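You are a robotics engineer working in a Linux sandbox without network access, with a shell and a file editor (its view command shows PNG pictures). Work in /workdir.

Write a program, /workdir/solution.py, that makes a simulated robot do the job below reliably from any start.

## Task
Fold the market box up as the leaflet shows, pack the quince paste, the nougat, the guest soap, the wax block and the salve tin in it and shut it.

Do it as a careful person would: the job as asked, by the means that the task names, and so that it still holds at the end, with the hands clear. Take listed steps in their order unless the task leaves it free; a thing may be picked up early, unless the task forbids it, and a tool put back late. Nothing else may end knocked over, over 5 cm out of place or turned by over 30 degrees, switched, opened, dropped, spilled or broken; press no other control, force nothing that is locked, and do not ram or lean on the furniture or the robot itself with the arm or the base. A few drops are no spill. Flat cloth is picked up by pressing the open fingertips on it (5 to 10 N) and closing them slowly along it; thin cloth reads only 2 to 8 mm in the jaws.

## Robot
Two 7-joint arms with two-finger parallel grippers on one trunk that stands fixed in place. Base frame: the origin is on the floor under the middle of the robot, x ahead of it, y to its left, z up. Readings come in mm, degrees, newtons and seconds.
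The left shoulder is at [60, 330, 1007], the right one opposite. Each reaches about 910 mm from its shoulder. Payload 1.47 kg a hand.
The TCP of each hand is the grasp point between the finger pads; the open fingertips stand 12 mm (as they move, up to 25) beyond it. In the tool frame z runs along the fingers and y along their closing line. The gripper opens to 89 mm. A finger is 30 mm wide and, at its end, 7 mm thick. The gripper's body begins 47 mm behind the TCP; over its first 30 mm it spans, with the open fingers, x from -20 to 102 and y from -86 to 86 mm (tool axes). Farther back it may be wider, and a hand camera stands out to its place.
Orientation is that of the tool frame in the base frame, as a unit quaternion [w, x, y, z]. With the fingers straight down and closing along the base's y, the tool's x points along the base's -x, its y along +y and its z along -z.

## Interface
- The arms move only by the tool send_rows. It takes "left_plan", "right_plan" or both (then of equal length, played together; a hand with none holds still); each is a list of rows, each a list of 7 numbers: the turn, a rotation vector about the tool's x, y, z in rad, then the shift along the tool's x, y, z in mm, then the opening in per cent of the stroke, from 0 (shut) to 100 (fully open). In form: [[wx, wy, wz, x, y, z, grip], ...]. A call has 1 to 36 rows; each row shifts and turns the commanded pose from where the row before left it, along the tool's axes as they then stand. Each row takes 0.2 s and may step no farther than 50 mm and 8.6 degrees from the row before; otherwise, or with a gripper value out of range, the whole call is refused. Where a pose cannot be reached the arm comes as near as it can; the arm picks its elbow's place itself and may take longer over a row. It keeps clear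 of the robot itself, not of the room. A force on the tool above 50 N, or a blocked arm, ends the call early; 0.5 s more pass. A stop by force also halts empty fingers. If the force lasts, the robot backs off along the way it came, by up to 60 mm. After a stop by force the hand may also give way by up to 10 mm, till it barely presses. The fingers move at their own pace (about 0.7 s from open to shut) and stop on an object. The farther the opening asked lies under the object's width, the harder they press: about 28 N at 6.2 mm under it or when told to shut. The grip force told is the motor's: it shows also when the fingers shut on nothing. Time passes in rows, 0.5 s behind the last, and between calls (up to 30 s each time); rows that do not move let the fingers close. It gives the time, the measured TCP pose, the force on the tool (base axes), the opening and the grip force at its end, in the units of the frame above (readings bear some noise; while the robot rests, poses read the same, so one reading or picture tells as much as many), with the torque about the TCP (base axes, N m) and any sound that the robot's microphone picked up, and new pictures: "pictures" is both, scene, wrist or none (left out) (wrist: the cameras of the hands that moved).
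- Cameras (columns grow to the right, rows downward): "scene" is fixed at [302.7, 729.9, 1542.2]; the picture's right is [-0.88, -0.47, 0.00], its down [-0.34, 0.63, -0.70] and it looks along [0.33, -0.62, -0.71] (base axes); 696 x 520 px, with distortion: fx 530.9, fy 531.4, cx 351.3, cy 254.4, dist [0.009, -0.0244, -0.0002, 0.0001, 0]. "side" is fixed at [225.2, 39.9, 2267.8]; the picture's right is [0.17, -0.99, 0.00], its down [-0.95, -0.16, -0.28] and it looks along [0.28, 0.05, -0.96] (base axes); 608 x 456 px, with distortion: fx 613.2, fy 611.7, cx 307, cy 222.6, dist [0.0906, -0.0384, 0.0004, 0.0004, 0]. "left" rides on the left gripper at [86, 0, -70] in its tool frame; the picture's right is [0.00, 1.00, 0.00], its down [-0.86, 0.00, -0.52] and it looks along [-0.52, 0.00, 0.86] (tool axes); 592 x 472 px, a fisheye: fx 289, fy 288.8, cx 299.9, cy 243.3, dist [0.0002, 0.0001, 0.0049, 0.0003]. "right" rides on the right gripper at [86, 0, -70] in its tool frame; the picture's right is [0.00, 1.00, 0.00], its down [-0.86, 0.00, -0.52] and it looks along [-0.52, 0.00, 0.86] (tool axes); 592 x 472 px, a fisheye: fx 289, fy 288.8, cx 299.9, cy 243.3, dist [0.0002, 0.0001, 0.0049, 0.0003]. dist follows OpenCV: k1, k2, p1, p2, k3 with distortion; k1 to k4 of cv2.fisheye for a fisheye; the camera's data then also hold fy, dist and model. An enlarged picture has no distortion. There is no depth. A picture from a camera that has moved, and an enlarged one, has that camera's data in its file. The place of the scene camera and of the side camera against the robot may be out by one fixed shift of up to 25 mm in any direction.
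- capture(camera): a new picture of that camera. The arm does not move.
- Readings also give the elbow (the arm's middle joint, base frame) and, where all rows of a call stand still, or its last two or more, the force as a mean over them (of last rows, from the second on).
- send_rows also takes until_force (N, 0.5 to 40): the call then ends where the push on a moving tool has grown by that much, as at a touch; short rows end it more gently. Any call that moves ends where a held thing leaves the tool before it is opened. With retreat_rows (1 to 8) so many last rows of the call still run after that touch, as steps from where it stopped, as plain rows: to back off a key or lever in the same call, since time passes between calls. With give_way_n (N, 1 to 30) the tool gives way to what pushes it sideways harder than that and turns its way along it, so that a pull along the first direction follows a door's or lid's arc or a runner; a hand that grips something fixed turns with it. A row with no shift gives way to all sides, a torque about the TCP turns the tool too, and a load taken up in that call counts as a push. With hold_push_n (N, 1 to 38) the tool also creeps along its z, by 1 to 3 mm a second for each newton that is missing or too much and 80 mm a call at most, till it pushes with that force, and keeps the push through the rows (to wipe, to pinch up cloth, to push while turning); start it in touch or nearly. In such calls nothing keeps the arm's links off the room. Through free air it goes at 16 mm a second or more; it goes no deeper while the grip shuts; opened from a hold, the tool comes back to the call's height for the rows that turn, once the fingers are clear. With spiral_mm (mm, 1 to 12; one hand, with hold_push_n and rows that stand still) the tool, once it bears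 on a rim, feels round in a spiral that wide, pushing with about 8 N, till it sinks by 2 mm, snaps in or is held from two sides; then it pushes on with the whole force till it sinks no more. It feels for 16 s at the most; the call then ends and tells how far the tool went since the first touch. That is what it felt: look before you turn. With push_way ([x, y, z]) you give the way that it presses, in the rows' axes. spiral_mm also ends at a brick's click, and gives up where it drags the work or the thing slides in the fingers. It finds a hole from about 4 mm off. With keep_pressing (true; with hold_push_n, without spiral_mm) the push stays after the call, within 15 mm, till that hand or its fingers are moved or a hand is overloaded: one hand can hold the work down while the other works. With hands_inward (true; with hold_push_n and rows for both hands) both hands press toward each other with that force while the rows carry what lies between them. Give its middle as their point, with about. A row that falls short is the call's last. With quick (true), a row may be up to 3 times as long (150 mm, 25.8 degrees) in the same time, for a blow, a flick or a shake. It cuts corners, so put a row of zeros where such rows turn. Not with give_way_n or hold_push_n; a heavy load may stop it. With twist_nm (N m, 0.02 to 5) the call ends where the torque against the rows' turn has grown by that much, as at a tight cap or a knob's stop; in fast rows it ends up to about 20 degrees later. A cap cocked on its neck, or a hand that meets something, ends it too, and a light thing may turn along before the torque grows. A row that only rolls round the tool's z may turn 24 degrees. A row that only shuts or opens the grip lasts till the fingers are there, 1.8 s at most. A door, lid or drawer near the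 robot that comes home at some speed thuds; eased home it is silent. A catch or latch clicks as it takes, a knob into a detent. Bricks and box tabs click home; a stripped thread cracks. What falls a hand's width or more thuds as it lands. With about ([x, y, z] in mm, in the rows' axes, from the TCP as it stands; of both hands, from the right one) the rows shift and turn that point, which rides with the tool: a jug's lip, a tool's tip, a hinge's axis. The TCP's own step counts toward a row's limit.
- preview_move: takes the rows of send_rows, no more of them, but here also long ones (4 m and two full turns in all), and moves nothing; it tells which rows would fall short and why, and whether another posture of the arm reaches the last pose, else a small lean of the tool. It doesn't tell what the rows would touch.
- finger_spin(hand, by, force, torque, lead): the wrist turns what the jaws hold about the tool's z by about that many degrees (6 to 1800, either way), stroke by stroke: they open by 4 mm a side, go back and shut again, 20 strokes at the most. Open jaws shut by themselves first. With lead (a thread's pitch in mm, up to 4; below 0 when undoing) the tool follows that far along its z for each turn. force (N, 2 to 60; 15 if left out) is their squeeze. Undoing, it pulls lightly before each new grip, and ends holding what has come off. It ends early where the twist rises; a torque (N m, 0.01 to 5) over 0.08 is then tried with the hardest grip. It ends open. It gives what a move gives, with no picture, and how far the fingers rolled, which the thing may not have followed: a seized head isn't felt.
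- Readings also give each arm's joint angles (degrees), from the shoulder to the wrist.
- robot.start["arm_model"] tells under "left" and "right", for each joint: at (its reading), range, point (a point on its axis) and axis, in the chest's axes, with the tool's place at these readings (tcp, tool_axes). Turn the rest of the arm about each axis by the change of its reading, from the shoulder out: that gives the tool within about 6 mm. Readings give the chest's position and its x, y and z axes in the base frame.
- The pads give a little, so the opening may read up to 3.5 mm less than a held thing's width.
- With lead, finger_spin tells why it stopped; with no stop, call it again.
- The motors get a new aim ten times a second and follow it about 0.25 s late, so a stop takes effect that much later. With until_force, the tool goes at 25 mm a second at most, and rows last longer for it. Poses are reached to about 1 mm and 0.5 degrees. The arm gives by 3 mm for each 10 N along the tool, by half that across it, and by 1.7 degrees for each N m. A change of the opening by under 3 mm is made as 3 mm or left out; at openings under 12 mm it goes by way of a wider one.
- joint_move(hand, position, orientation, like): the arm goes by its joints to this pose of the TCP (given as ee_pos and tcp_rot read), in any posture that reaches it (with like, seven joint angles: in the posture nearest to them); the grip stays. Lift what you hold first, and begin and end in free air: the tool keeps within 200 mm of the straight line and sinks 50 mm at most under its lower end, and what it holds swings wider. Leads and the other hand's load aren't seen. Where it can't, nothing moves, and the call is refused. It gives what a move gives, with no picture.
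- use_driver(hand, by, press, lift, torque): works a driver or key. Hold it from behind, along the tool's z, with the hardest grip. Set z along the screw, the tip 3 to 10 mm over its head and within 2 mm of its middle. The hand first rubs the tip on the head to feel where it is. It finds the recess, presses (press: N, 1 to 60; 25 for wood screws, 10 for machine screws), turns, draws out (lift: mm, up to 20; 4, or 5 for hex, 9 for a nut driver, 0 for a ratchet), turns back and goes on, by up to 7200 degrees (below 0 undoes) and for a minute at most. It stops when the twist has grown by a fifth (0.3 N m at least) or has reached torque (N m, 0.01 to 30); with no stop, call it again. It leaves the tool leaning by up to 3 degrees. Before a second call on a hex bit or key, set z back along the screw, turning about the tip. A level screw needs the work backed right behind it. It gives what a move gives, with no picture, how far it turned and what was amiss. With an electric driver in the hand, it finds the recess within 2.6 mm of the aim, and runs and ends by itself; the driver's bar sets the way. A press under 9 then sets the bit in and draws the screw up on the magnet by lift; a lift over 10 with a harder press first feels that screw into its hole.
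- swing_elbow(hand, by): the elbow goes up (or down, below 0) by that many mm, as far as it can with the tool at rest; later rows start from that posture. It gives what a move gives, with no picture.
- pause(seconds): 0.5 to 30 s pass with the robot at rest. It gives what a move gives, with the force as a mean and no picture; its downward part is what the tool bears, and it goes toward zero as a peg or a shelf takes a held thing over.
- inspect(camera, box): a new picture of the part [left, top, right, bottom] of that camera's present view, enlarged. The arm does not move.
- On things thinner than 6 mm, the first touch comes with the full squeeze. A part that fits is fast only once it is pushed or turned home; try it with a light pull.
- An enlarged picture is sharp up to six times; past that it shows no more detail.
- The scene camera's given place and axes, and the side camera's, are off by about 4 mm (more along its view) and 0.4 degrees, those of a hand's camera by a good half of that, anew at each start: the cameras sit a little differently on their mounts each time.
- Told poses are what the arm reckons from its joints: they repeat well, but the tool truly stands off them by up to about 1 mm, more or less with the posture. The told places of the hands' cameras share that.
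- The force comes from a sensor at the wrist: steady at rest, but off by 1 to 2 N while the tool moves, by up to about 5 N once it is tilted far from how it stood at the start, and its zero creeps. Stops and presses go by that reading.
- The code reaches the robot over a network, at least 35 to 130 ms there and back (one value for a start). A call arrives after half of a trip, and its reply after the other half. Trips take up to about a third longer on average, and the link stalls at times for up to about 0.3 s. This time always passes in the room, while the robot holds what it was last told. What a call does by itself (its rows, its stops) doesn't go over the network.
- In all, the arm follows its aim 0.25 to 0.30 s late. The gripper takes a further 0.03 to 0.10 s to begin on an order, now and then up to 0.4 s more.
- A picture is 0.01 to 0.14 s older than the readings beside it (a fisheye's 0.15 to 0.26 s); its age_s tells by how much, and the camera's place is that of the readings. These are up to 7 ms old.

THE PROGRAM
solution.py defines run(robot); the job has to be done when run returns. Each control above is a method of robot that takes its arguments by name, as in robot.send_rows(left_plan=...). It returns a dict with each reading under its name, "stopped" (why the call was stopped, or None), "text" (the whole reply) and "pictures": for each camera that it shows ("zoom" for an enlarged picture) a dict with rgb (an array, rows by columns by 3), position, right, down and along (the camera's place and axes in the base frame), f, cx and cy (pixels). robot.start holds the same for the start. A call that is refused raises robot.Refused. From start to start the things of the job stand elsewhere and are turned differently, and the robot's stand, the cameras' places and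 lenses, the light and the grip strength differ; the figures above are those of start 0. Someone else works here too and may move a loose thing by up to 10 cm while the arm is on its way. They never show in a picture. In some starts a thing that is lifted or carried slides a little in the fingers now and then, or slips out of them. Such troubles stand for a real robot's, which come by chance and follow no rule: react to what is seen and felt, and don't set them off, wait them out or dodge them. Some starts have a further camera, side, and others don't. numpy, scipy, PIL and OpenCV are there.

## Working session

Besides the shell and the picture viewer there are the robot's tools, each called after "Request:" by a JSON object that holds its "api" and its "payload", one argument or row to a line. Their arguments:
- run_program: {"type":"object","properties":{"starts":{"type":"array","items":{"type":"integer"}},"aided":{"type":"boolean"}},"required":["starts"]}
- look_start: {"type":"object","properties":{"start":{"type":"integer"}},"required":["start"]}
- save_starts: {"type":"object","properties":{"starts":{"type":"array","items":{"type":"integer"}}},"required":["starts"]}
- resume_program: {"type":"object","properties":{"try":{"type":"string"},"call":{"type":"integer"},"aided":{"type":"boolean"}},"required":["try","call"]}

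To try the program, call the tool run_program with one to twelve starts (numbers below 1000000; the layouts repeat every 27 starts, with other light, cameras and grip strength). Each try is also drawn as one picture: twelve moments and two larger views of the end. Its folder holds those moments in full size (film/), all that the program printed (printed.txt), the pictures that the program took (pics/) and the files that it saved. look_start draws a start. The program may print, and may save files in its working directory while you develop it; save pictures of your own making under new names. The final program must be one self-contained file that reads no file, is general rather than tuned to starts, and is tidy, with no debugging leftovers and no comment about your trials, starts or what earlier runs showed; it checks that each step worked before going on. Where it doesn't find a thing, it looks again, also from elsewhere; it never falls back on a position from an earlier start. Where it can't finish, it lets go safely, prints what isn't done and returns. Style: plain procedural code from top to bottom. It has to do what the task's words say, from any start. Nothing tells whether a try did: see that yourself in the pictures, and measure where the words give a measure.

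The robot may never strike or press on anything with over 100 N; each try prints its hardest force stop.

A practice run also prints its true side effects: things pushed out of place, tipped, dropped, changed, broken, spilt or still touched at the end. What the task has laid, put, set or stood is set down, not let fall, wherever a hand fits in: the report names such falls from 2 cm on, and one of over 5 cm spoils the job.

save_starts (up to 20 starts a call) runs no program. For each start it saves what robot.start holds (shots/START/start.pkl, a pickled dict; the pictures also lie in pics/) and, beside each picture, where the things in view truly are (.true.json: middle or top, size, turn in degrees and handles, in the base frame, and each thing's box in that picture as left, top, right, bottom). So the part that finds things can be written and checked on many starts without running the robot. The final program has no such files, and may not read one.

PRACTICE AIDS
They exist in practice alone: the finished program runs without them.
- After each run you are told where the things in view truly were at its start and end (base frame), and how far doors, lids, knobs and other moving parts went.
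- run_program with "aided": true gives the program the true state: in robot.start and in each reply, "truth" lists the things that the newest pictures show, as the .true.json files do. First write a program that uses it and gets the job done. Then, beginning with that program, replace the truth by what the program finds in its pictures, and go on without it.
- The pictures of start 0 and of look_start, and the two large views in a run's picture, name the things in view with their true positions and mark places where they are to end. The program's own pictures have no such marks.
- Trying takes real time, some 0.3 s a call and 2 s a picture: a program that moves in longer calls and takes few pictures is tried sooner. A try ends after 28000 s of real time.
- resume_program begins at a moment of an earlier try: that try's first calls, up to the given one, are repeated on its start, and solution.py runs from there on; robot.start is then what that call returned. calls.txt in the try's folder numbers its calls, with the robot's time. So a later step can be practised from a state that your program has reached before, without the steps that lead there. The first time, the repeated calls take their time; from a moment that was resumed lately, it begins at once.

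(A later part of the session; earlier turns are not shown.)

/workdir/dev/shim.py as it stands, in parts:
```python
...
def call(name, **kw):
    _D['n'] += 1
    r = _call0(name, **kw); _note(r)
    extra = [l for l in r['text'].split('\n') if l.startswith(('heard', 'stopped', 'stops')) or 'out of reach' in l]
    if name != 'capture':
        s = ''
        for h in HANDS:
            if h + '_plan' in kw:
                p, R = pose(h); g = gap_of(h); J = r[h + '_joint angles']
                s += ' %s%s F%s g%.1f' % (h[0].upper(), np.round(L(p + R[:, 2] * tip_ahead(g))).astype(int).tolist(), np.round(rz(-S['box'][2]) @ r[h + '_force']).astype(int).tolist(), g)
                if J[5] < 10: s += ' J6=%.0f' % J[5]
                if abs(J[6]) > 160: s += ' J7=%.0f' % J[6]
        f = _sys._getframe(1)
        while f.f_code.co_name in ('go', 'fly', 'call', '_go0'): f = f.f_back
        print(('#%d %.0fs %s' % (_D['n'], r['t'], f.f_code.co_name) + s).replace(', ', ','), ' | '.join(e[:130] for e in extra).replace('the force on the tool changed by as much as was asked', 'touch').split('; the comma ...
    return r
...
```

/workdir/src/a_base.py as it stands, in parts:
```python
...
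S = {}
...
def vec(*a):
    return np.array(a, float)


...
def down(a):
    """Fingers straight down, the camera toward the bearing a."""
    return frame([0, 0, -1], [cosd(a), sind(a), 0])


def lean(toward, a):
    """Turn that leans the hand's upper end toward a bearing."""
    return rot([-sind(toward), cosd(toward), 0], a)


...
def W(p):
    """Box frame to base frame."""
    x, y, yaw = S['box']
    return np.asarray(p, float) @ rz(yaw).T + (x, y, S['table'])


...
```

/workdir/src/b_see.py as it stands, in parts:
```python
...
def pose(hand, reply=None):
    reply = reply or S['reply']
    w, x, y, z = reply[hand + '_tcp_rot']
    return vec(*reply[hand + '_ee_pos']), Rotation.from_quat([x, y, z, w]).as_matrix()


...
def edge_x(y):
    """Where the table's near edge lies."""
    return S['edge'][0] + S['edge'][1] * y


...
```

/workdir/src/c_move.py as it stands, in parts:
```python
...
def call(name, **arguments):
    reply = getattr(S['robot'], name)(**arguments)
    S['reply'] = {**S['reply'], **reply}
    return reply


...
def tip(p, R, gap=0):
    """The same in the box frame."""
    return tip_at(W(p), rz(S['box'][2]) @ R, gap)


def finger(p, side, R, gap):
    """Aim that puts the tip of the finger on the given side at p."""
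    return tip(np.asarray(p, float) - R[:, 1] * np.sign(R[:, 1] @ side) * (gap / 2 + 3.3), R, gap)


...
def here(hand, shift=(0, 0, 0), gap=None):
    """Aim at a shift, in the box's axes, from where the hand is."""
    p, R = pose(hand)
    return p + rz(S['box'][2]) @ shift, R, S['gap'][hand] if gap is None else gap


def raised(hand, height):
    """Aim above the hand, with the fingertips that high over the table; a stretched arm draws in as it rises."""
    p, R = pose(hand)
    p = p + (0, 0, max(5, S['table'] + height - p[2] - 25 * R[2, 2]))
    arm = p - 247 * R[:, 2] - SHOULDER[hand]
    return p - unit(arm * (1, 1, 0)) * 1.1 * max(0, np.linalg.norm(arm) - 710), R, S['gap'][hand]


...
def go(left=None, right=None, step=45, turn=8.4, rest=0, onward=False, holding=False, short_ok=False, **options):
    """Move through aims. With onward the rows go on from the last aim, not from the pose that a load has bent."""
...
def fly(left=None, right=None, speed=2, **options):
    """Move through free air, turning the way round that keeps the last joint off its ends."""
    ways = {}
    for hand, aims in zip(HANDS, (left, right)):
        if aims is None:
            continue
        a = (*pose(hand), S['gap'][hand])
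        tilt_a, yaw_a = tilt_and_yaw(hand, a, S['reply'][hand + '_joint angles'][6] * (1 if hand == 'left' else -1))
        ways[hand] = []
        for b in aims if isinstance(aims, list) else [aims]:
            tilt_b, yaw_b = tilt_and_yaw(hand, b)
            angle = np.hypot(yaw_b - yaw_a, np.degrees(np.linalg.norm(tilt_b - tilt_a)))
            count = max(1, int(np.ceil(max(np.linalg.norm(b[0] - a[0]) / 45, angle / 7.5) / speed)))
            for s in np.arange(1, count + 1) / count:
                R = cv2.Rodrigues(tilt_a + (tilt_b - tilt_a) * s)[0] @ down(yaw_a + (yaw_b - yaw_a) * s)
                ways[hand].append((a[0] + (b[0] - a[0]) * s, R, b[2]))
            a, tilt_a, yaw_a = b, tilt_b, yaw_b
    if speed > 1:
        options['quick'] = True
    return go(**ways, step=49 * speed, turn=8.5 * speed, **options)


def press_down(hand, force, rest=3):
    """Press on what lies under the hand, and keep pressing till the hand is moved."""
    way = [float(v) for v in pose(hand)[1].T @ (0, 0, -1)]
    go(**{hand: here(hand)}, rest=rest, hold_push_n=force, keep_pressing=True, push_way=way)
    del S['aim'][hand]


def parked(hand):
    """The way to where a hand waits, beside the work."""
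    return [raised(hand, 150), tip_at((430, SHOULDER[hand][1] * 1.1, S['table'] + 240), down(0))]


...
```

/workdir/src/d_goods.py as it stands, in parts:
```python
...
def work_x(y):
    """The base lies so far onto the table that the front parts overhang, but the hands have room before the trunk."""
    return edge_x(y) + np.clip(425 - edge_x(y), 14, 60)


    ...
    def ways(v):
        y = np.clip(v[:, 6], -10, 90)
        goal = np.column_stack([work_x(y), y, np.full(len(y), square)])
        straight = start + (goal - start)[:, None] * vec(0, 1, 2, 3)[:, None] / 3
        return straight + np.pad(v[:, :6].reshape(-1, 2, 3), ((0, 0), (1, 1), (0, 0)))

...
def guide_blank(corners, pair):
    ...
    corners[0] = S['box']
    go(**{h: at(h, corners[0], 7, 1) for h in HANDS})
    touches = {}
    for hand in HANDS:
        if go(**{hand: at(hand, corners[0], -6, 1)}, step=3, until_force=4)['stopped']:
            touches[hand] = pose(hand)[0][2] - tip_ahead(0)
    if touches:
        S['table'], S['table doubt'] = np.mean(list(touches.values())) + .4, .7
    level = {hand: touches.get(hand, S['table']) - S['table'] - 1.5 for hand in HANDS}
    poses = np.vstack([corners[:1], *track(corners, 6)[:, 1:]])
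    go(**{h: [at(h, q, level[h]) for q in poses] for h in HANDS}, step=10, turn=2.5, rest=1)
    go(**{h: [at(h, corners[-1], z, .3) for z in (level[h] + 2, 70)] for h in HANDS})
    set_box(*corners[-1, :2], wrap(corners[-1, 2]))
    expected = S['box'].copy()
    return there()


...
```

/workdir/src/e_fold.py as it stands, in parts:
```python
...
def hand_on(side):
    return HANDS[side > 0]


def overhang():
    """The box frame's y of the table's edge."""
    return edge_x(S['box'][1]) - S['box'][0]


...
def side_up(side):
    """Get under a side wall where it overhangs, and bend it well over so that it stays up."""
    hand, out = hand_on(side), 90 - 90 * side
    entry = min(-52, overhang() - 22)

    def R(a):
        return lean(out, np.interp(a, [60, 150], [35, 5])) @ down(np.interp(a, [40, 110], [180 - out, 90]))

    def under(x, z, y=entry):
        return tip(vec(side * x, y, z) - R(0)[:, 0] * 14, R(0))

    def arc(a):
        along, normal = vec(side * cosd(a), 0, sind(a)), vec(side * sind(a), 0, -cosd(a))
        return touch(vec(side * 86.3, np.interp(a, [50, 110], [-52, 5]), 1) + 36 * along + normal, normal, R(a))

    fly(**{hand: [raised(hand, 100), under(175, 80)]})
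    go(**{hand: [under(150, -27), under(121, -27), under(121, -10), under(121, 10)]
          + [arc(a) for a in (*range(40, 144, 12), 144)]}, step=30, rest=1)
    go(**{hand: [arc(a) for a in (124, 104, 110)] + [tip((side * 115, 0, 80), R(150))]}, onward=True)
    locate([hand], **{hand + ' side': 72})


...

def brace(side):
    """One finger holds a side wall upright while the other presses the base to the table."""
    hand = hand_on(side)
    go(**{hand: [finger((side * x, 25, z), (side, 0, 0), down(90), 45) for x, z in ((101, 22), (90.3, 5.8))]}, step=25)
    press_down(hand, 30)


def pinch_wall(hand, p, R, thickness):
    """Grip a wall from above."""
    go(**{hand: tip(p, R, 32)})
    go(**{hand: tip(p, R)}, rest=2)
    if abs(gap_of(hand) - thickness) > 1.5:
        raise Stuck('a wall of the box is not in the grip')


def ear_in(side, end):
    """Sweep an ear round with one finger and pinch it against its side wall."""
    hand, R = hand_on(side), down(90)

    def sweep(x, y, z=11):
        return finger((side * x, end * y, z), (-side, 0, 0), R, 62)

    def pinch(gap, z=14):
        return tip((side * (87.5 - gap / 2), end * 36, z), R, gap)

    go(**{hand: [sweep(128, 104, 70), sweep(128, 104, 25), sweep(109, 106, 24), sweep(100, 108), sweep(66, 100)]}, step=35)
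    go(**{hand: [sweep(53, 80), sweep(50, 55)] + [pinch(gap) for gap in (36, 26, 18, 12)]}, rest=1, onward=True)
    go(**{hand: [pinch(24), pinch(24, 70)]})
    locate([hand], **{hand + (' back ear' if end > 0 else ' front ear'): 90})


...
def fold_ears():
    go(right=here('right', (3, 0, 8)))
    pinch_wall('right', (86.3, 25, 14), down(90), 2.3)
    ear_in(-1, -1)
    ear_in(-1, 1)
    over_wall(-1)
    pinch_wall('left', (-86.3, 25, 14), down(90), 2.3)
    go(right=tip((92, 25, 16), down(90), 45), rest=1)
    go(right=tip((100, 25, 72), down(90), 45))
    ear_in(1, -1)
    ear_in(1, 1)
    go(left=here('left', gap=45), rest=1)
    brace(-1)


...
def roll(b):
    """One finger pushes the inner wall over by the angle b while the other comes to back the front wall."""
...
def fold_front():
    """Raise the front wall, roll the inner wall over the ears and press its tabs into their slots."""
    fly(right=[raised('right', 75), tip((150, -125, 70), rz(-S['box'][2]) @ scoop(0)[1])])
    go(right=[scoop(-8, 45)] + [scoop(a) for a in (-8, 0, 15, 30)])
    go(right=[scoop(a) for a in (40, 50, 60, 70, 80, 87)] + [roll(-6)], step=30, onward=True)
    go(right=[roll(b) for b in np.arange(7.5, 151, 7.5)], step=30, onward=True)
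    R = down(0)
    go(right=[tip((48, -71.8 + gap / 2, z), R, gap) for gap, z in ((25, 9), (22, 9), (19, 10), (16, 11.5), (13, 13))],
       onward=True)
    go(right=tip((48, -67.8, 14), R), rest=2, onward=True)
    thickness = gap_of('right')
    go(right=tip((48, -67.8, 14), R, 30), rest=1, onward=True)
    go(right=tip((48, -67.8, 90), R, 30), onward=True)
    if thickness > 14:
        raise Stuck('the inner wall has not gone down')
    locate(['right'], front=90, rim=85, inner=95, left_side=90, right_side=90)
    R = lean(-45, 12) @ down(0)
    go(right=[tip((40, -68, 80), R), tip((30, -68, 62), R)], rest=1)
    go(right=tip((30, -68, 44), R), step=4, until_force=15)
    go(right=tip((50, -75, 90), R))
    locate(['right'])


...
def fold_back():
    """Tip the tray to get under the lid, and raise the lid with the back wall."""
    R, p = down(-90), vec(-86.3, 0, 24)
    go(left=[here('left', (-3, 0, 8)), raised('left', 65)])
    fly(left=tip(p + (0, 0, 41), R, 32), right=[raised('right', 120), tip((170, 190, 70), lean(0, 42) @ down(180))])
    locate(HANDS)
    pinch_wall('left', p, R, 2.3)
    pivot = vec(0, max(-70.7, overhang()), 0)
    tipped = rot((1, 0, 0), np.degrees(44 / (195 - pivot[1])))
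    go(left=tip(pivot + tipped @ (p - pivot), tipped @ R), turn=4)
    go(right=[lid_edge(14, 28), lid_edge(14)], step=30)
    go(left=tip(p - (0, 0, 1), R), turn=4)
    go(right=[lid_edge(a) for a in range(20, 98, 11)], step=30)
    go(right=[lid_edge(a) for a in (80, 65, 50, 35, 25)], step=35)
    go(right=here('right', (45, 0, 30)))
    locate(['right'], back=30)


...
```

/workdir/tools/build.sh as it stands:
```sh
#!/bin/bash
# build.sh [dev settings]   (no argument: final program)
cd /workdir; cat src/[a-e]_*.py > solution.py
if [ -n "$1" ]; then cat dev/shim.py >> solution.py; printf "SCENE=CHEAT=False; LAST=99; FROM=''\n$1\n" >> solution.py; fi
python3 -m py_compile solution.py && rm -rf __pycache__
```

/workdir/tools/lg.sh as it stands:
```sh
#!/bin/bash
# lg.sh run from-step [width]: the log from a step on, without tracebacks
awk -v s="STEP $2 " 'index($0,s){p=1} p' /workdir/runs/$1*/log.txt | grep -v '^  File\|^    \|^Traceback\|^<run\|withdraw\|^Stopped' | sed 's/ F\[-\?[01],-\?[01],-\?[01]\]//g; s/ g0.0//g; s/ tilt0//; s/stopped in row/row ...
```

```bash
cd /workdir && grep -h "fit guide\|find_blank" runs/041_start{0,2,11,12,5,20}/log.txt | sed 's/   fit guide_blank//; s/z7[0-9.]* //' | cut -c1-100 | awk 'NR%2==0' | head -30; tools/lg.sh 041_start0 3 150 | head -48
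```

```text
   fit find_blank L7 0.99 [447.3, 32.8, -82.5] moved [0.1, 0.5, -0.1] err(0.5,2.3,0.5) tilt0 
   fit find_blank L5 0.99 [540.8, 115.5, -177.4] moved [0.7, -0.1, -0.0] err(-0.6,2.6,-0.4) tilt0 
   fit find_blank L1 0.99 [487.3, -110.7, 12.0] moved [-1.8, -1.1, 0.0] err(-2.6,0.9,-0.0) tilt0 
   fit find_blank L11 1.00 [419.4, 18.1, -82.6] moved [-0.4, 0.5, -0.2] err(0.7,-1.7,0.4) tilt0 
   fit find_blank L19 1.00 [413.4, 27.6, -87.3] moved [-0.8, 0.4, -0.1] err(0.3,-1.6,-0.3) tilt0 
   fit find_blank L10 0.99 [620.4, 117.6, -1.9] moved [-0.3, 0.1, -0.0] err(1.5,-1.3,0.1) tilt0 
   fit find_blank L18 1.00 [608.6, 135.3, -10.5] moved [-0.1, -0.1, 0.0] err(0.7,-0.6,0.5) tilt0 
   fit find_blank L28 0.99 [534.6, -47.9, -47.1] moved [0.5, 0.1, 0.1] err(1.7,-0.8,-0.1) tilt0 
   fit find_blank L7 0.99 [439.9, -13.0, -77.8] moved [-2.1, 0.2, -0.0] err(2.4,1.5,0.2) tilt0 
   fit find_blank L1 0.94 [620.5, -76.5, 4.2] moved [-0.9, 0.4, 0.0] err(1.6,1.4,0.2) tilt0 
   fit find_blank L11 0.98 [538.6, -29.7, -77.7] moved [-0.2, -0.1, -0.1] err(0.2,2.6,0.3) tilt0 
==== STEP 3 fold_ears after call 67  wall 446
#68 120s fold_ears R[64,28,1] F[1,-1,3] g43.2 row 1 (right hand): the held thing left the tool
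#69 121s fold_ears R[68,26,7] g46.5 
#70 122s pinch_wall R[86,25,14] g32.4 
#71 124s pinch_wall R[87,25,15] g2.3 
#72 126s ear_in L[-100,-100,10] g62.1 
#73 129s ear_in L[-81,-37,14] g9.9 
#74 130s ear_in L[-76,-36,70] g23.9 
   fit locate L14 0.53 [431.8, 36.8, -88.6] z740.2 moved [-1.2, -2.2, -0.6] err(0.2,-0.2,-0.6) tilt11 ls=76/71 lfe=156/94 rs=100/89
#77 134s ear_in L[-100,100,11] g61.6 
#78 136s ear_in L[-81,37,14] g12.9 row 7 (left hand): the held thing left the tool
#79 137s ear_in L[-81,36,14] g12.9 
#80 138s ear_in L[-76,36,70] g23.9 
   fit locate L15 0.37 [432.7, 37.3, -88.2] z740.2 moved [-0.3, -1.7, -0.2] err(-0.2,1.7,-0.2) tilt10 lbe=156/90 lfe=92/156
#83 140s over_wall L[-92,25,30] g44.9 
#84 142s pinch_wall L[-86,25,14] g31.5 
#85 143s pinch_wall L[-86,25,15] F[-1,0,2] g2.3 
#86 144s fold_ears R[92,24,16] g44.9 
#87 145s fold_ears R[100,26,72] g44.9 
#88 148s ear_in R[101,-101,10] g61.6 
#89 150s ear_in R[82,-37,14] g12.0 
#90 152s ear_in R[75,-36,70] g23.9 
   fit locate L16 0.54 [433.4, 39.9, -87.7] z740.2 moved [0.4, 0.9, 0.3] err(-1.8,2.4,0.3) ls=90/76 lbe=93/156 rfe=91/82 rs=70/100
#93 155s ear_in R[102,101,11] g62.1 
#94 158s ear_in R[83,36,14] F[3,1,0] g11.5 
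#95 159s ear_in R[74,36,69] g24.4 
   fit locate L17 0.76 [432.4, 37.8, -88.5] z740.2 moved [-1.0, -2.1, -0.8] err(1.2,1.3,-0.5) 
#98 161s fold_ears L[-87,25,14] g44.9 
#99 162s brace L[-65,25,6] g44.9 
#100 164s press_down L[-61,25,-1] F[-2,-9,29] g47.1 
==== STEP 4 fold_front after call 100  wall 636
#101 166s fold_front R[149,-125,71] 
#102 169s fold_front R[80,-133,4] F[2,0,-2] 
#103 172s fold_front R[73,-103,67] g75.9 
#104 176s fold_front R[64,-46,44] F[2,-2,0] g65.1 J6=9 row 13 (right hand): the held thing left the tool
#105 179s fold_front R[52,-57,15] F[0,-2,3] g29.7 
#106 180s fold_front R[48,-65,13] g12.4 
#107 182s fold_front R[48,-68,14] 
#108 183s fold_front R[49,-67,14] g29.9 
#109 184s fold_front R[48,-68,90] g29.9 
   fit locate L18 0.37 [434.5, 42.7, -90.2] z740.2 moved [2.1, 4.9, -1.7] err(-33.1,-17.0,-10.2) ls=51/92 lfe=138/92 front=121/86 rim=4/61 inner=-2/79
   CHEAT
#112 186s fold_front R[30,-68,62] 
#113 188s fold_front R[29,-68,45] 
#114 189s fold_front R[50,-75,90] 
   fit locate L19 0.89 [457.5, 11.8, -79.8] z740.2 moved [0.5, -1.2, 0.2] err(1.2,0.3,0.2) 
==== STEP 5 fold_back after call 116  wall 731
#117 191s fold_back L[-89,15,54] g45.3 row 3 (left hand): the held thing left the tool
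```

```bash
cd /workdir && grep -l "squeeze" runs/0[23]*/printed.txt | tr '\n' ' '; echo; f=$(grep -l "squeeze" runs/0[23]*/printed.txt | tail -1); grep -B22 -A4 "squeeze" $f | cut -c1-150; tools/lg.sh 041_start0 1 150 | head -24; tools/lg.sh 041_start11 2 150
```

```text
runs/023_start0/printed.txt runs/025_start0/printed.txt runs/026_start0/printed.txt runs/027_start0/printed.txt runs/028_start0/printed.txt 
resumed at 33 -0.1
#34 69s up R [74.4,-103.7,66.3] F[0.5,-0.7,0.2] g76.4 
    box [429.0, 39.0, 741.0] -89.0 tilt 0 ls=89 lbe=88 lfe=90 fw=81 wt=4 iw=4 rfe=90 rs=71
#36 72s roll 60 R [67.4,-45.2,59.5] F[6.8,-3.0,4.4] g60.7 err[3.5,-0.4,-0.4] 
    box [429.0, 39.0, 741.0] -89.0 tilt 0 ls=89 lbe=88 lfe=93 fw=91 wt=46 iw=14 rfe=93 rs=90
#38 73s roll 82 R [66.4,-44.1,45.0] F[4.9,0.6,2.7] g64.9 err[3.0,1.4,-1.3] 
    box [428.0, 39.0, 741.0] -89.0 tilt 0 ls=90 lbe=88 lfe=90 fw=90 wt=74 iw=11 rfe=91 rs=88
    (again from row 4)
#41 76s roll 105 R [63.6,-52.0,39.3] F[6.7,-1.5,4.5] g60.5 err[2.9,-0.0,-0.3] 
    box [426.0, 40.0, 741.0] -90.0 tilt 0 ls=90 lbe=88 lfe=90 fw=90 wt=96 iw=9 rfe=91 rs=90
    (again from row 9)
#44 79s roll 150 R [51.8,-56.0,14.6] F[-1.3,1.9,0.8] g29.7 
    box [428.0, 39.0, 741.0] -90.0 tilt 0 ls=90 lbe=88 lfe=90 fw=90 wt=99 iw=50 rfe=90 rs=90
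#46 82s close R [49.0,-65.1,11.9] F[1.2,2.5,-1.9] g14.7 
    box [426.0, 40.0, 741.0] -91.0 tilt 0 ls=90 lbe=88 lfe=90 fw=89 wt=78 iw=93 rfe=90 rs=88
#48 83s squeeze R [48.9,-68.4,12.8] F[2.6,0.5,-1.7] g8.1 
    box [426.0, 40.0, 741.0] -91.0 tilt 0 ls=90 lbe=88 lfe=90 fw=90 wt=72 iw=108 rfe=90 rs=89
#50 84s  R [48.1,-67.8,14.3] F[0.2,-0.0,-0.1] g29.9 
#51 85s  R [48.1,-68.1,89.8] F[0.3,0.1,0.1] g29.9 
    box [426.0, 39.0, 741.0] -91.0 tilt 0 ls=90 lbe=88 lfe=90 fw=90 wt=80 iw=99 rfe=90 rs=89
==== STEP 1 bring_blank after call 6  wall 41
#7 20s guide_blank L[-134,138,31] R[106,-143,29] 
   fit there L2 0.95 [598.6, 13.6, -31.2] z740.4 moved [-1.3, -0.2, 0.1] err(0.3,0.8,-0.2) 
#10 22s guide_blank L[-137,138,5] R[108,-143,7] 
#11 24s guide_blank L[-136,138,-1] row 4 (left hand): touch
#12 25s guide_blank R[108,-144,-1] row 5 (right hand): touch
#13 31s guide_blank L[-123,137,0] F[-1,2,5] R[-74,-212,0] F[2,-1,4] 
#14 33s guide_blank L[-125,138,68] R[-74,-213,68] 
   fit there L3 0.96 [508.7, 30.7, -60.4] z739.9 moved [6.4, 6.9, 2.6] err(0.2,1.9,0.6) 
#17 37s guide_blank L[-136,138,30] R[138,142,39] F[1,0,4] 
   fit there L4 0.96 [507.8, 28.9, -60.5] z739.9 moved [-0.9, -1.9, -0.1] err(1.4,0.2,0.5) 
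#20 39s guide_blank L[-135,138,7] R[135,134,0] F[0,-1,4] 
#21 40s guide_blank L[-136,137,-1] row 5 (left hand): touch
#22 42s guide_blank R[135,134,0] row 2 (right hand): touch
#23 46s guide_blank L[-91,112,1] F[-2,2,7] R[123,-7,2] F[1,3,7] 
#24 48s guide_blank L[-94,112,66] R[127,-13,65] 
   fit there L5 0.95 [446.6, 32.6, -82.4] z740.0 moved [19.6, -7.3, 7.4] err(0.6,1.5,0.6) 
#27 52s survey_views L[-394,207,378] g88.8 R[447,96,379] g88.8 
#30 54s survey_views L[-137,172,348] g88.8 R[182,130,348] g88.8 
   fit find_blank L7 0.99 [447.3, 32.8, -82.5] z740.1 moved [0.1, 0.5, -0.1] err(0.5,2.3,0.5) 
#33 63s guide_blank L[-135,137,30] R[135,137,31] 
   fit there L8 1.00 [446.0, 32.5, -82.4] z740.1 moved [-1.2, -0.3, 0.0] err(0.6,1.0,0.6) 
#36 65s guide_blank L[-136,138,7] R[136,138,6] 
#37 67s guide_blank L[-137,138,-1] row 5 (left hand): touch
==== STEP 2 fold_sides after call 88  wall 531
#89 150s hold_base L[-24,25,80] R[175,-52,119] 
#90 152s hold_base L[-25,25,8] 
#91 153s press_down L[-25,26,6] F[-4,-7,20] 
#92 155s side_up R[186,-78,72] 
#93 157s side_up R[163,-79,-26] F[2,-3,3]  | row 6 (right hand): the force on the tool passed its limit at 50 N (the readings are from after the stop)
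wall 586 sim 168
```

```bash
cd /workdir && for f in $(grep -l " flat " runs/0[12]*/printed.txt); do echo $f; grep -A4 " flat " $f | cut -c1-130 | head -12; done | head -60; grep -h "ls=\|rs=" runs/01[4-9]*/printed.txt | cut -c1-100 | head -5
```

```text
runs/022_start0/printed.txt
#24 48s flat R [45.6,9.5,15.6] F[3.9,-2.5,6.5] g0.0 STOP
    >> stops so far: 1, the hardest at 56 N | stopped in row 7 (right hand): the force on the tool passed its limit at 56 N (the r
HALT
    box [428.0, 45.0, 741.0] -88.0 tilt 0 ls=71 lbe=88 lfe=90 fw=-2 rfe=-76 rs=161 rbe=-77
wall 131 sim 48
    box [428.0, 40.0, 741.0] -88.0 tilt 0 ls=163 lbe=-80 lfe=-76 fw=-1
    box [428.0, 40.0, 741.0] -88.0 tilt 0 ls=84 lbe=-38 lfe=-36 fw=-1
    box [428.0, 41.0, 741.0] -88.0 tilt 0 ls=83 lbe=-38 lfe=155 fw=-1
    box [428.0, 41.0, 741.0] -88.0 tilt 0 ls=83 lfe=80 fw=-1
    box [428.0, 42.0, 741.0] -88.0 tilt 0 ls=78 lbe=158 lfe=80 fw=-1
```

```bash
cd /workdir && python3 - <<'E'
p='src/e_fold.py'; s=open(p).read()
def rep(a,b,n=1):
    global s
    assert s.count(a)>=1,a
    s=s.replace(a,b)
rep('''def overhang():
    """The box frame's y of the table's edge."""
    return edge_x(S['box'][1]) - S['box'][0]
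''','''def overhang(x=0):
    """The box frame's y at which the table ends, for the box frame's x."""
    p = W((x, 0, 0))
    return edge_x(p[1]) - p[0]
''')
rep("entry = min(-52, overhang() - 22)","entry = min(-52, overhang(side * 135) - 25)")
a=s.index("def brace(side)"); b=s.index("def pinch_wall")
s=s[:a]+'''def brace(side):
    """One finger holds a side wall upright near its back end while the other presses the base to the table."""
    hand, R = hand_on(side), lean(-90, 3) @ down(90 + 38 * side)
    go(**{hand: [finger((side * x, 44, z), (side, 0, 0), R, 64) for x, z in ((114, 24), (99.3, 9))]}, step=25, rest=1)
    press_down(hand, 32)


'''+s[b:]
rep("    go(**{hand: [pinch(24), pinch(24, 70)]})\n","    go(**{hand: [pinch(26), pinch(26, y=-12), pinch(26, 70, -12)]})\n")
rep('''    def pinch(gap, z=14):
        return tip((side * (87.5 - gap / 2), end * 36, z), R, gap)''','''    def pinch(gap, z=14, y=36):
        return tip((side * (87.5 - gap / 2), end * y, z), R, gap)''')
rep('''    go(right=here('right', (3, 0, 8)))
''','''    go(right=here('right', (5, 0, 10)))
''')
rep('''    go(right=[roll(b) for b in np.arange(7.5, 151, 7.5)], step=30, onward=True)
''','''    for first, last in ((0, 37.5), (37.5, 60), (60, 82.5), (82.5, 105), (105, 150)):
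        go(right=[roll(b) for b in np.arange(first + 7.5, last + 1, 7.5)], step=30, onward=True)
''')
rep("go(left=[here('left', (-3, 0, 8)), raised('left', 65)])","go(left=[here('left', (-5, 0, 10)), raised('left', 65)])")
open(p,'w').write(s)
p='src/c_move.py'; s=open(p).read()
rep('''    return go(**ways, step=49 * speed, turn=8.5 * speed, **options)
''','''    go(**ways, step=49 * speed, turn=8.5 * speed, **options)
    if any(np.linalg.norm(pose(hand)[0] - way[-1][0]) > 2 for hand, way in ways.items()):
        call('pause', seconds=.7)
''')
a=s.index("def press_down"); b=s.index("def parked")
s=s[:a]+'''def press_down(hand, force):
    """Press on what lies under the hand, take out the sideways strain, and keep pressing till the hand is moved."""
    way = [float(v) for v in pose(hand)[1].T @ (0, 0, -1)]
    free = vec(*S['reply'][hand + '_force'])
    go(**{hand: here(hand)}, rest=2, hold_push_n=force, keep_pressing=True, push_way=way)
    p, R, gap = here(hand)
    strain = (S['reply'][hand + '_force'] - free) * (1, 1, 0)
    go(**{hand: (p + strain / 4, R, gap)}, rest=1, hold_push_n=force, keep_pressing=True, push_way=way)
    del S['aim'][hand]


'''+s[b:]
open(p,'w').write(s)
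p='src/d_goods.py'; s=open(p).read()
rep("np.clip(425 - edge_x(y), 14, 60)","np.clip(425 - edge_x(y), 14, 36)")
rep("- S['table'] - 1.5 for","- S['table'] - 2 for")
rep("step=10, turn=2.5, rest=1","step=5, turn=1.5, rest=1")
open(p,'w').write(s)
p='dev/shim.py'; s=open(p).read()
rep("    if name != 'capture':\n","    if name not in ('capture', 'pause'):\n")
open(p,'w').write(s)
E
tools/build.sh "SCENE=CHEAT=True"
```

```text
(no output)
```

Request:
{"api": "run_program", "payload": {
  "starts": [0,11,12,5],
  "aided": true
}}

```text
start 0: the program crashed; ended at 106 s after 60 calls; force stops 0; side effects: none; picture: runs/042_start0/film.png
truly, at the start (base frame, mm): market box middle [598.0, 13.0, 741.0], turned -31.0 degrees; quince paste middle [572.0, -224.0, 750.0], turned 167.0 degrees; market box inside top [599.0, 14.0, 742.0], turned -31.0 degrees; nougat middle [752.0, -178.0, 750.0], turned -158.0 degrees; guest soap middle [674.0, -334.0, 750.0], turned 112.0 degrees; wax block middle [673.0, 368.0, 750.0], turned 31.0 degrees; salve tin middle [662.0, 502.0, 750.0], turned 63.0 degrees; market box left side middle [503.0, 71.0, 741.0], turned to -0.0 degrees (shut 90.0, open 0.0); market box left back ear middle [553.0, 152.0, 741.0], turned to 0.0 degrees (shut 90.0, open 0.0); market box left front ear middle [452.0, -12.0, 741.0], turned to -0.0 degrees (shut 90.0, open 0.0); market box left lid wing middle [611.0, 229.0, 741.0], turned to 0.0 degrees (shut 90.0, open 0.0); market box back wall middle [648.0, 95.0, 741.0], turned to -0.0 degrees (shut 90.0, open 0.0); market box front wall middle [548.0, -69.0, 741.0], turned to -0.0 degrees (shut 90.0, open 0.0); market box lid middle [696.0, 173.0, 741.0], turned to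 0.0 degrees (shut 90.0, open 0.0); market box wall top middle [533.0, -93.0, 741.0], turned to -0.0 degrees (shut 90.0, open 0.0); market box inner wall middle [519.0, -117.0, 741.0], turned to -0.0 degrees (shut 90.0, open 0.0)
truly, at the end (base frame, mm): market box middle [427.0, 38.0, 741.0], turned -89.0 degrees; quince paste middle [571.0, -248.0, 750.0], turned -171.0 degrees; market box inside top [429.0, 38.0, 743.0], turned -89.0 degrees; nougat middle [752.0, -178.0, 750.0], turned -158.0 degrees; guest soap middle [674.0, -334.0, 750.0], turned 112.0 degrees; wax block middle [673.0, 368.0, 750.0], turned 31.0 degrees; salve tin middle [662.0, 502.0, 750.0], turned 63.0 degrees; market box back wall middle [523.0, 39.0, 741.0], turned to -0.2 degrees (shut 90.0, open 0.0); market box left side middle [426.0, 150.0, 741.0], turned to 0.0 degrees (shut 90.0, open 0.0); market box left back ear middle [521.0, 151.0, 741.0], turned to -0.1 degrees (shut 90.0, open 0.0); market box front wall middle [331.0, 37.0, 741.0], turned to -0.1 degrees (shut 90.0, open 0.0); market box right side middle [429.0, -73.0, 741.0], turned to -0.0 degrees (shut 90.0, open 0.0); market box left front ear middle [329.0, 148.0, 741.0], turned to 0.0 degrees (shut 90.0, open 0.0); market box wall top middle [303.0, 36.0, 741.0], turned to -0.1 degrees (shut 90.0, open 0.0); market box right back ear middle [524.0, -72.0, 741.0], turned to -0.2 degrees (shut 90.0, open 0.0); market box right front ear middle [332.0, -75.0, 741.0], turned to 0.0 degrees (shut 90.0, open 0.0)
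truly, parts that move: market box left side turns from 90 (shut) to 0 (open) degrees: -0 at the start, -0 to 0.1 on the way, 0 at the end; market box left back ear turns from 90 (shut) to 0 (open) degrees: 0 at the start, -0.1 to 0 on the way, -0.1 at the end; market box left front ear turns from 90 (shut) to 0 (open) degrees: -0 at the start, -0 to -0 on the way, 0 at the end; market box left lid wing turns from 90 (shut) to 0 (open) degrees: 0 at the start, -0.1 to 0 on the way, -0.1 at the end; market box back wall turns from 90 (shut) to 0 (open) degrees: -0 at the start, -0.2 to -0 on the way, -0.2 at the end; market box front wall turns from 90 (shut) to 0 (open) degrees: -0 at the start, -0.1 to -0 on the way, -0.1 at the end; market box lid turns from 90 (shut) to 0 (open) degrees: 0 at the start, 0 to 0.1 on the way, 0.1 at the end; market box wall top turns from 90 (shut) to 0 (open) degrees: -0 at the start, -0.1 to -0 on the way, -0.1 at the end
Traceback (most recent call last):
  File "solution.py", line 1719, in run
    _run0(robot)
    ~~~~~^^^^^^^
  File "solution.py", line 1618, in run
    step()
    ~~~~^^
  File "solution.py", line 1702, in f
    try: step()
         ~~~~^^
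  File "solution.py", line 1333, in fold_sides
    hold_base(-1)
    ~~~~~~~~~^^^^
  File "solution.py", line 1271, in hold_base
    press_down(hand, 20, rest=2)
    ~~~~~~~~~~^^^^^^^^^^^^^^^^^^
TypeError: press_down() got an unexpected keyword argument 'rest'

start 11: the program crashed; ended at 135 s after 77 calls; force stops 0; side effects: none; picture: runs/042_start11/film.png
truly, at the start (base frame, mm): market box middle [490.0, -111.0, 741.0], turned 12.0 degrees; quince paste middle [719.0, -424.0, 750.0], turned -180.0 degrees; market box inside top [490.0, -109.0, 742.0], turned 12.0 degrees; nougat middle [677.0, -297.0, 750.0], turned 27.0 degrees; guest soap middle [630.0, -427.0, 750.0], turned -119.0 degrees; wax block middle [499.0, 371.0, 750.0], turned -34.0 degrees; salve tin middle [502.0, 265.0, 750.0], turned -16.0 degrees; market box right lid wing middle [550.0, 97.0, 741.0], turned to 0.0 degrees (shut 90.0, open 0.0); market box right back ear middle [579.0, 6.0, 741.0], turned to 0.0 degrees (shut 90.0, open 0.0); market box lid flap middle [433.0, 158.0, 741.0], turned to 0.0 degrees (shut 90.0, open 0.0); box leaflet middle [856.0, 14.0, 873.0], turned -90.0 degrees; market box lid middle [451.0, 73.0, 741.0], turned to -0.0 degrees (shut 90.0, open 0.0); market box left front ear middle [401.0, -229.0, 741.0], turned to -0.0 degrees (shut 90.0, open 0.0); market box back wall middle [470.0, -17.0, 741.0], turned to -0.0 degrees (shut 90.0, open 0.0); market box left side middle [381.0, -134.0, 741.0], turned to -0.0 degrees (shut 90.0, open 0.0); market box inner wall middle [522.0, -259.0, 741.0], turned to -0.0 degrees (shut 90.0, open 0.0)
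truly, at the end (base frame, mm): market box middle [390.0, 30.0, 741.0], turned -88.0 degrees; quince paste middle [719.0, -424.0, 750.0], turned -180.0 degrees; market box inside top [391.0, 30.0, 743.0], turned -88.0 degrees; nougat middle [677.0, -297.0, 750.0], turned 27.0 degrees; guest soap middle [630.0, -427.0, 750.0], turned -119.0 degrees; wax block middle [499.0, 371.0, 750.0], turned -34.0 degrees; salve tin middle [502.0, 265.0, 750.0], turned -16.0 degrees; market box back wall middle [486.0, 34.0, 741.0], turned to -0.1 degrees (shut 90.0, open 0.0); market box left side middle [385.0, 141.0, 741.0], turned to 0.0 degrees (shut 90.0, open 0.0); market box left back ear middle [481.0, 145.0, 741.0], turned to 0.1 degrees (shut 90.0, open 0.0); market box front wall middle [294.0, 26.0, 741.0], turned to -0.1 degrees (shut 90.0, open 0.0); market box right side middle [395.0, -82.0, 741.0], turned to -0.0 degrees (shut 90.0, open 0.0); market box left front ear middle [288.0, 137.0, 741.0], turned to -1.2 degrees (shut 90.0, open 0.0); market box wall top middle [266.0, 25.0, 741.0], turned to 0.0 degrees (shut 90.0, open 0.0); market box right back ear middle [490.0, -77.0, 741.0], turned to -0.2 degrees (shut 90.0, open 0.0); market box right front ear middle [298.0, -85.0, 741.0], turned to 0.1 degrees (shut 90.0, open 0.0)
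truly, parts that move: market box right lid wing turns from 90 (shut) to 0 (open) degrees: 0 at the start, 0 to 0.1 on the way, 0.1 at the end; market box right back ear turns from 90 (shut) to 0 (open) degrees: 0 at the start, -0.6 to 0 on the way, -0.2 at the end; market box lid flap turns from 90 (shut) to 0 (open) degrees: 0 at the start, 0 to 0 on the way, 0 at the end; market box lid turns from 90 (shut) to 0 (open) degrees: -0 at the start, -0 to 0.2 on the way, 0.2 at the end; market box left front ear turns from 90 (shut) to 0 (open) degrees: -0 at the start, -6.7 to -0 on the way, -1.2 at the end; market box back wall turns from 90 (shut) to 0 (open) degrees: -0 at the start, -0.5 to -0 on the way, -0.1 at the end; market box left side turns from 90 (shut) to 0 (open) degrees: -0 at the start, -1.5 to -0 on the way, 0 at the end; market box inner wall turns from 90 (shut) to 0 (open) degrees: -0 at the start, -0 to -0 on the way, 0 at the end
Traceback (most recent call last):
  File "solution.py", line 1719, in run
    _run0(robot)
    ~~~~~^^^^^^^
  File "solution.py", line 1618, in run
    step()
    ~~~~^^
  File "solution.py", line 1702, in f
    try: step()
         ~~~~^^
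  File "solution.py", line 1333, in fold_sides
    hold_base(-1)
    ~~~~~~~~~^^^^
  File "solution.py", line 1271, in hold_base
    press_down(hand, 20, rest=2)
    ~~~~~~~~~~^^^^^^^^^^^^^^^^^^
TypeError: press_down() got an unexpected keyword argument 'rest'

start 12: the program ran to its end; ended at 143 s after 81 calls; force stops 0; side effects: none; picture: runs/042_start12/film.png
truly, at the start (base frame, mm): market box middle [653.0, 74.0, 741.0], turned 31.0 degrees; quince paste middle [563.0, -210.0, 750.0], turned 101.0 degrees; market box inside top [652.0, 75.0, 742.0], turned 31.0 degrees; nougat middle [693.0, -190.0, 750.0], turned 17.0 degrees; guest soap middle [697.0, -341.0, 750.0], turned 135.0 degrees; wax block middle [899.0, 391.0, 750.0], turned 7.0 degrees; salve tin middle [586.0, 478.0, 750.0], turned 147.0 degrees; market box left lid wing middle [467.0, 185.0, 741.0], turned to 0.0 degrees (shut 90.0, open 0.0); market box left back ear middle [508.0, 98.0, 741.0], turned to 0.0 degrees (shut 90.0, open 0.0); market box lid middle [556.0, 234.0, 741.0], turned to -0.0 degrees (shut 90.0, open 0.0); market box lid flap middle [511.0, 309.0, 741.0], turned to 0.0 degrees (shut 90.0, open 0.0); market box back wall middle [603.0, 156.0, 741.0], turned to -0.0 degrees (shut 90.0, open 0.0); market box left side middle [557.0, 16.0, 741.0], turned to 0.0 degrees (shut 90.0, open 0.0); market box left front ear middle [607.0, -67.0, 741.0], turned to -0.0 degrees (shut 90.0, open 0.0); market box right lid wing middle [641.0, 289.0, 741.0], turned to 0.0 degrees (shut 90.0, open 0.0); market box right back ear middle [699.0, 213.0, 741.0], turned to 0.0 degrees (shut 90.0, open 0.0)
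truly, at the end (base frame, mm): market box middle [534.0, -27.0, 741.0], turned -53.0 degrees; quince paste middle [596.0, -259.0, 750.0], turned 97.0 degrees; market box inside top [535.0, -26.0, 743.0], turned -53.0 degrees; nougat middle [581.0, -367.0, 750.0], turned -4.0 degrees; guest soap middle [697.0, -341.0, 750.0], turned 135.0 degrees; wax block middle [899.0, 391.0, 750.0], turned 7.0 degrees; salve tin middle [586.0, 478.0, 750.0], turned 147.0 degrees; market box right front ear middle [522.0, -174.0, 741.0], turned to 0.3 degrees (shut 90.0, open 0.0); market box inner wall middle [412.0, -118.0, 741.0], turned to -0.0 degrees (shut 90.0, open 0.0); market box wall top middle [434.0, -101.0, 741.0], turned to -0.0 degrees (shut 90.0, open 0.0); market box left back ear middle [543.0, 119.0, 741.0], turned to 0.1 degrees (shut 90.0, open 0.0); market box left lid wing middle [626.0, 168.0, 741.0], turned to -0.1 degrees (shut 90.0, open 0.0); market box front wall middle [457.0, -85.0, 741.0], turned to -0.1 degrees (shut 90.0, open 0.0); market box right side middle [600.0, -117.0, 741.0], turned to 0.0 degrees (shut 90.0, open 0.0); market box left side middle [467.0, 62.0, 741.0], turned to 0.0 degrees (shut 90.0, open 0.0); market box left front ear middle [389.0, 4.0, 741.0], turned to 0.3 degrees (shut 90.0, open 0.0)
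truly, parts that move: market box left lid wing turns from 90 (shut) to 0 (open) degrees: 0 at the start, -0.1 to 0 on the way, -0.1 at the end; market box left back ear turns from 90 (shut) to 0 (open) degrees: 0 at the start, -0.1 to 0.5 on the way, 0.1 at the end; market box lid turns from 90 (shut) to 0 (open) degrees: -0 at the start, -0 to 0.1 on the way, 0.1 at the end; market box lid flap turns from 90 (shut) to 0 (open) degrees: 0 at the start, 0 to 0 on the way, 0 at the end; market box back wall turns from 90 (shut) to 0 (open) degrees: -0 at the start, -1.8 to -0 on the way, -0 at the end; market box left side turns from 90 (shut) to 0 (open) degrees: 0 at the start, -8.9 to 0 on the way, 0 at the end; market box left front ear turns from 90 (shut) to 0 (open) degrees: -0 at the start, -2.2 to 0.3 on the way, 0.3 at the end; market box right lid wing turns from 90 (shut) to 0 (open) degrees: 0 at the start, 0 to 0 on the way, 0 at the end
Stopped: right hand out of reach, approached as far as the arm can: row 14 (row 14: the arm is stretched; short by 5.0 mm and 2.0 degrees). Not done: bringing the blank to the table's edge, folding up the side walls, folding in the ears, folding and locking the front wall, folding up the back wall, folding the lid's flap, folding the lid's wings, setting the box back on the table, packing the goods, shutting the box.
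wall 444 sim 143

start 5: the program crashed; ended at 126 s after 72 calls; force stops 0; side effects: none; picture: runs/042_start5/film.png
truly, at the start (base frame, mm): market box middle [501.0, -54.0, 741.0], turned 16.0 degrees; quince paste middle [456.0, -297.0, 750.0], turned -62.0 degrees; market box inside top [501.0, -53.0, 742.0], turned 16.0 degrees; nougat middle [710.0, -278.0, 750.0], turned 127.0 degrees; guest soap middle [573.0, -356.0, 750.0], turned 30.0 degrees; wax block middle [656.0, 241.0, 750.0], turned -156.0 degrees; salve tin middle [584.0, 390.0, 750.0], turned -83.0 degrees; market box lid middle [450.0, 126.0, 741.0], turned to -0.0 degrees (shut 90.0, open 0.0); market box right lid wing middle [547.0, 157.0, 741.0], turned to 0.0 degrees (shut 90.0, open 0.0); market box lid flap middle [426.0, 210.0, 741.0], turned to 0.0 degrees (shut 90.0, open 0.0); market box back wall middle [475.0, 38.0, 741.0], turned to -0.0 degrees (shut 90.0, open 0.0); market box right back ear middle [582.0, 68.0, 741.0], turned to 0.0 degrees (shut 90.0, open 0.0); market box left lid wing middle [351.0, 102.0, 741.0], turned to 0.0 degrees (shut 90.0, open 0.0); market box left back ear middle [368.0, 7.0, 741.0], turned to 0.0 degrees (shut 90.0, open 0.0); market box right side middle [609.0, -23.0, 741.0], turned to -0.0 degrees (shut 90.0, open 0.0); market box left front ear middle [421.0, -178.0, 741.0], turned to -0.0 degrees (shut 90.0, open 0.0)
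truly, at the end (base frame, mm): market box middle [396.0, 26.0, 741.0], turned -87.0 degrees; quince paste middle [499.0, -359.0, 750.0], turned -60.0 degrees; market box inside top [398.0, 26.0, 743.0], turned -87.0 degrees; nougat middle [710.0, -278.0, 750.0], turned 127.0 degrees; guest soap middle [573.0, -356.0, 750.0], turned 30.0 degrees; wax block middle [656.0, 241.0, 750.0], turned -156.0 degrees; salve tin middle [584.0, 390.0, 750.0], turned -83.0 degrees; market box back wall middle [492.0, 31.0, 741.0], turned to -0.2 degrees (shut 90.0, open 0.0); market box left side middle [390.0, 138.0, 741.0], turned to 0.0 degrees (shut 90.0, open 0.0); market box left back ear middle [486.0, 142.0, 741.0], turned to 0.1 degrees (shut 90.0, open 0.0); market box front wall middle [300.0, 21.0, 741.0], turned to -0.0 degrees (shut 90.0, open 0.0); market box left front ear middle [294.0, 132.0, 741.0], turned to 0.0 degrees (shut 90.0, open 0.0); market box right side middle [402.0, -85.0, 741.0], turned to -0.0 degrees (shut 90.0, open 0.0); market box wall top middle [272.0, 20.0, 741.0], turned to 0.0 degrees (shut 90.0, open 0.0); market box right back ear middle [497.0, -80.0, 741.0], turned to -0.2 degrees (shut 90.0, open 0.0); market box right front ear middle [305.0, -90.0, 742.0], turned to 0.7 degrees (shut 90.0, open 0.0)
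truly, parts that move: market box lid turns from 90 (shut) to 0 (open) degrees: -0 at the start, -0.1 to 0.2 on the way, 0.2 at the end; market box right lid wing turns from 90 (shut) to 0 (open) degrees: 0 at the start, -0.1 to 0.2 on the way, -0.1 at the end; market box lid flap turns from 90 (shut) to 0 (open) degrees: 0 at the start, 0 to 0 on the way, 0 at the end; market box back wall turns from 90 (shut) to 0 (open) degrees: -0 at the start, -1.5 to 0.1 on the way, -0.2 at the end; market box right back ear turns from 90 (shut) to 0 (open) degrees: 0 at the start, -4 to 0 on the way, -0.2 at the end; market box left lid wing turns from 90 (shut) to 0 (open) degrees: 0 at the start, -0.1 to 0 on the way, -0.1 at the end; market box left back ear turns from 90 (shut) to 0 (open) degrees: 0 at the start, 0 to 0.1 on the way, 0.1 at the end; market box right side turns from 90 (shut) to 0 (open) degrees: -0 at the start, -0.2 to 1.3 on the way, -0 at the end
Traceback (most recent call last):
  File "solution.py", line 1719, in run
    _run0(robot)
    ~~~~~^^^^^^^
  File "solution.py", line 1618, in run
    step()
    ~~~~^^
  File "solution.py", line 1702, in f
    try: step()
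         ~~~~^^
  File "solution.py", line 1333, in fold_sides
    hold_base(-1)
    ~~~~~~~~~^^^^
  File "solution.py", line 1271, in hold_base
    press_down(hand, 20, rest=2)
    ~~~~~~~~~~^^^^^^^^^^^^^^^^^^
TypeError: press_down() got an unexpected keyword argument 'rest'
```

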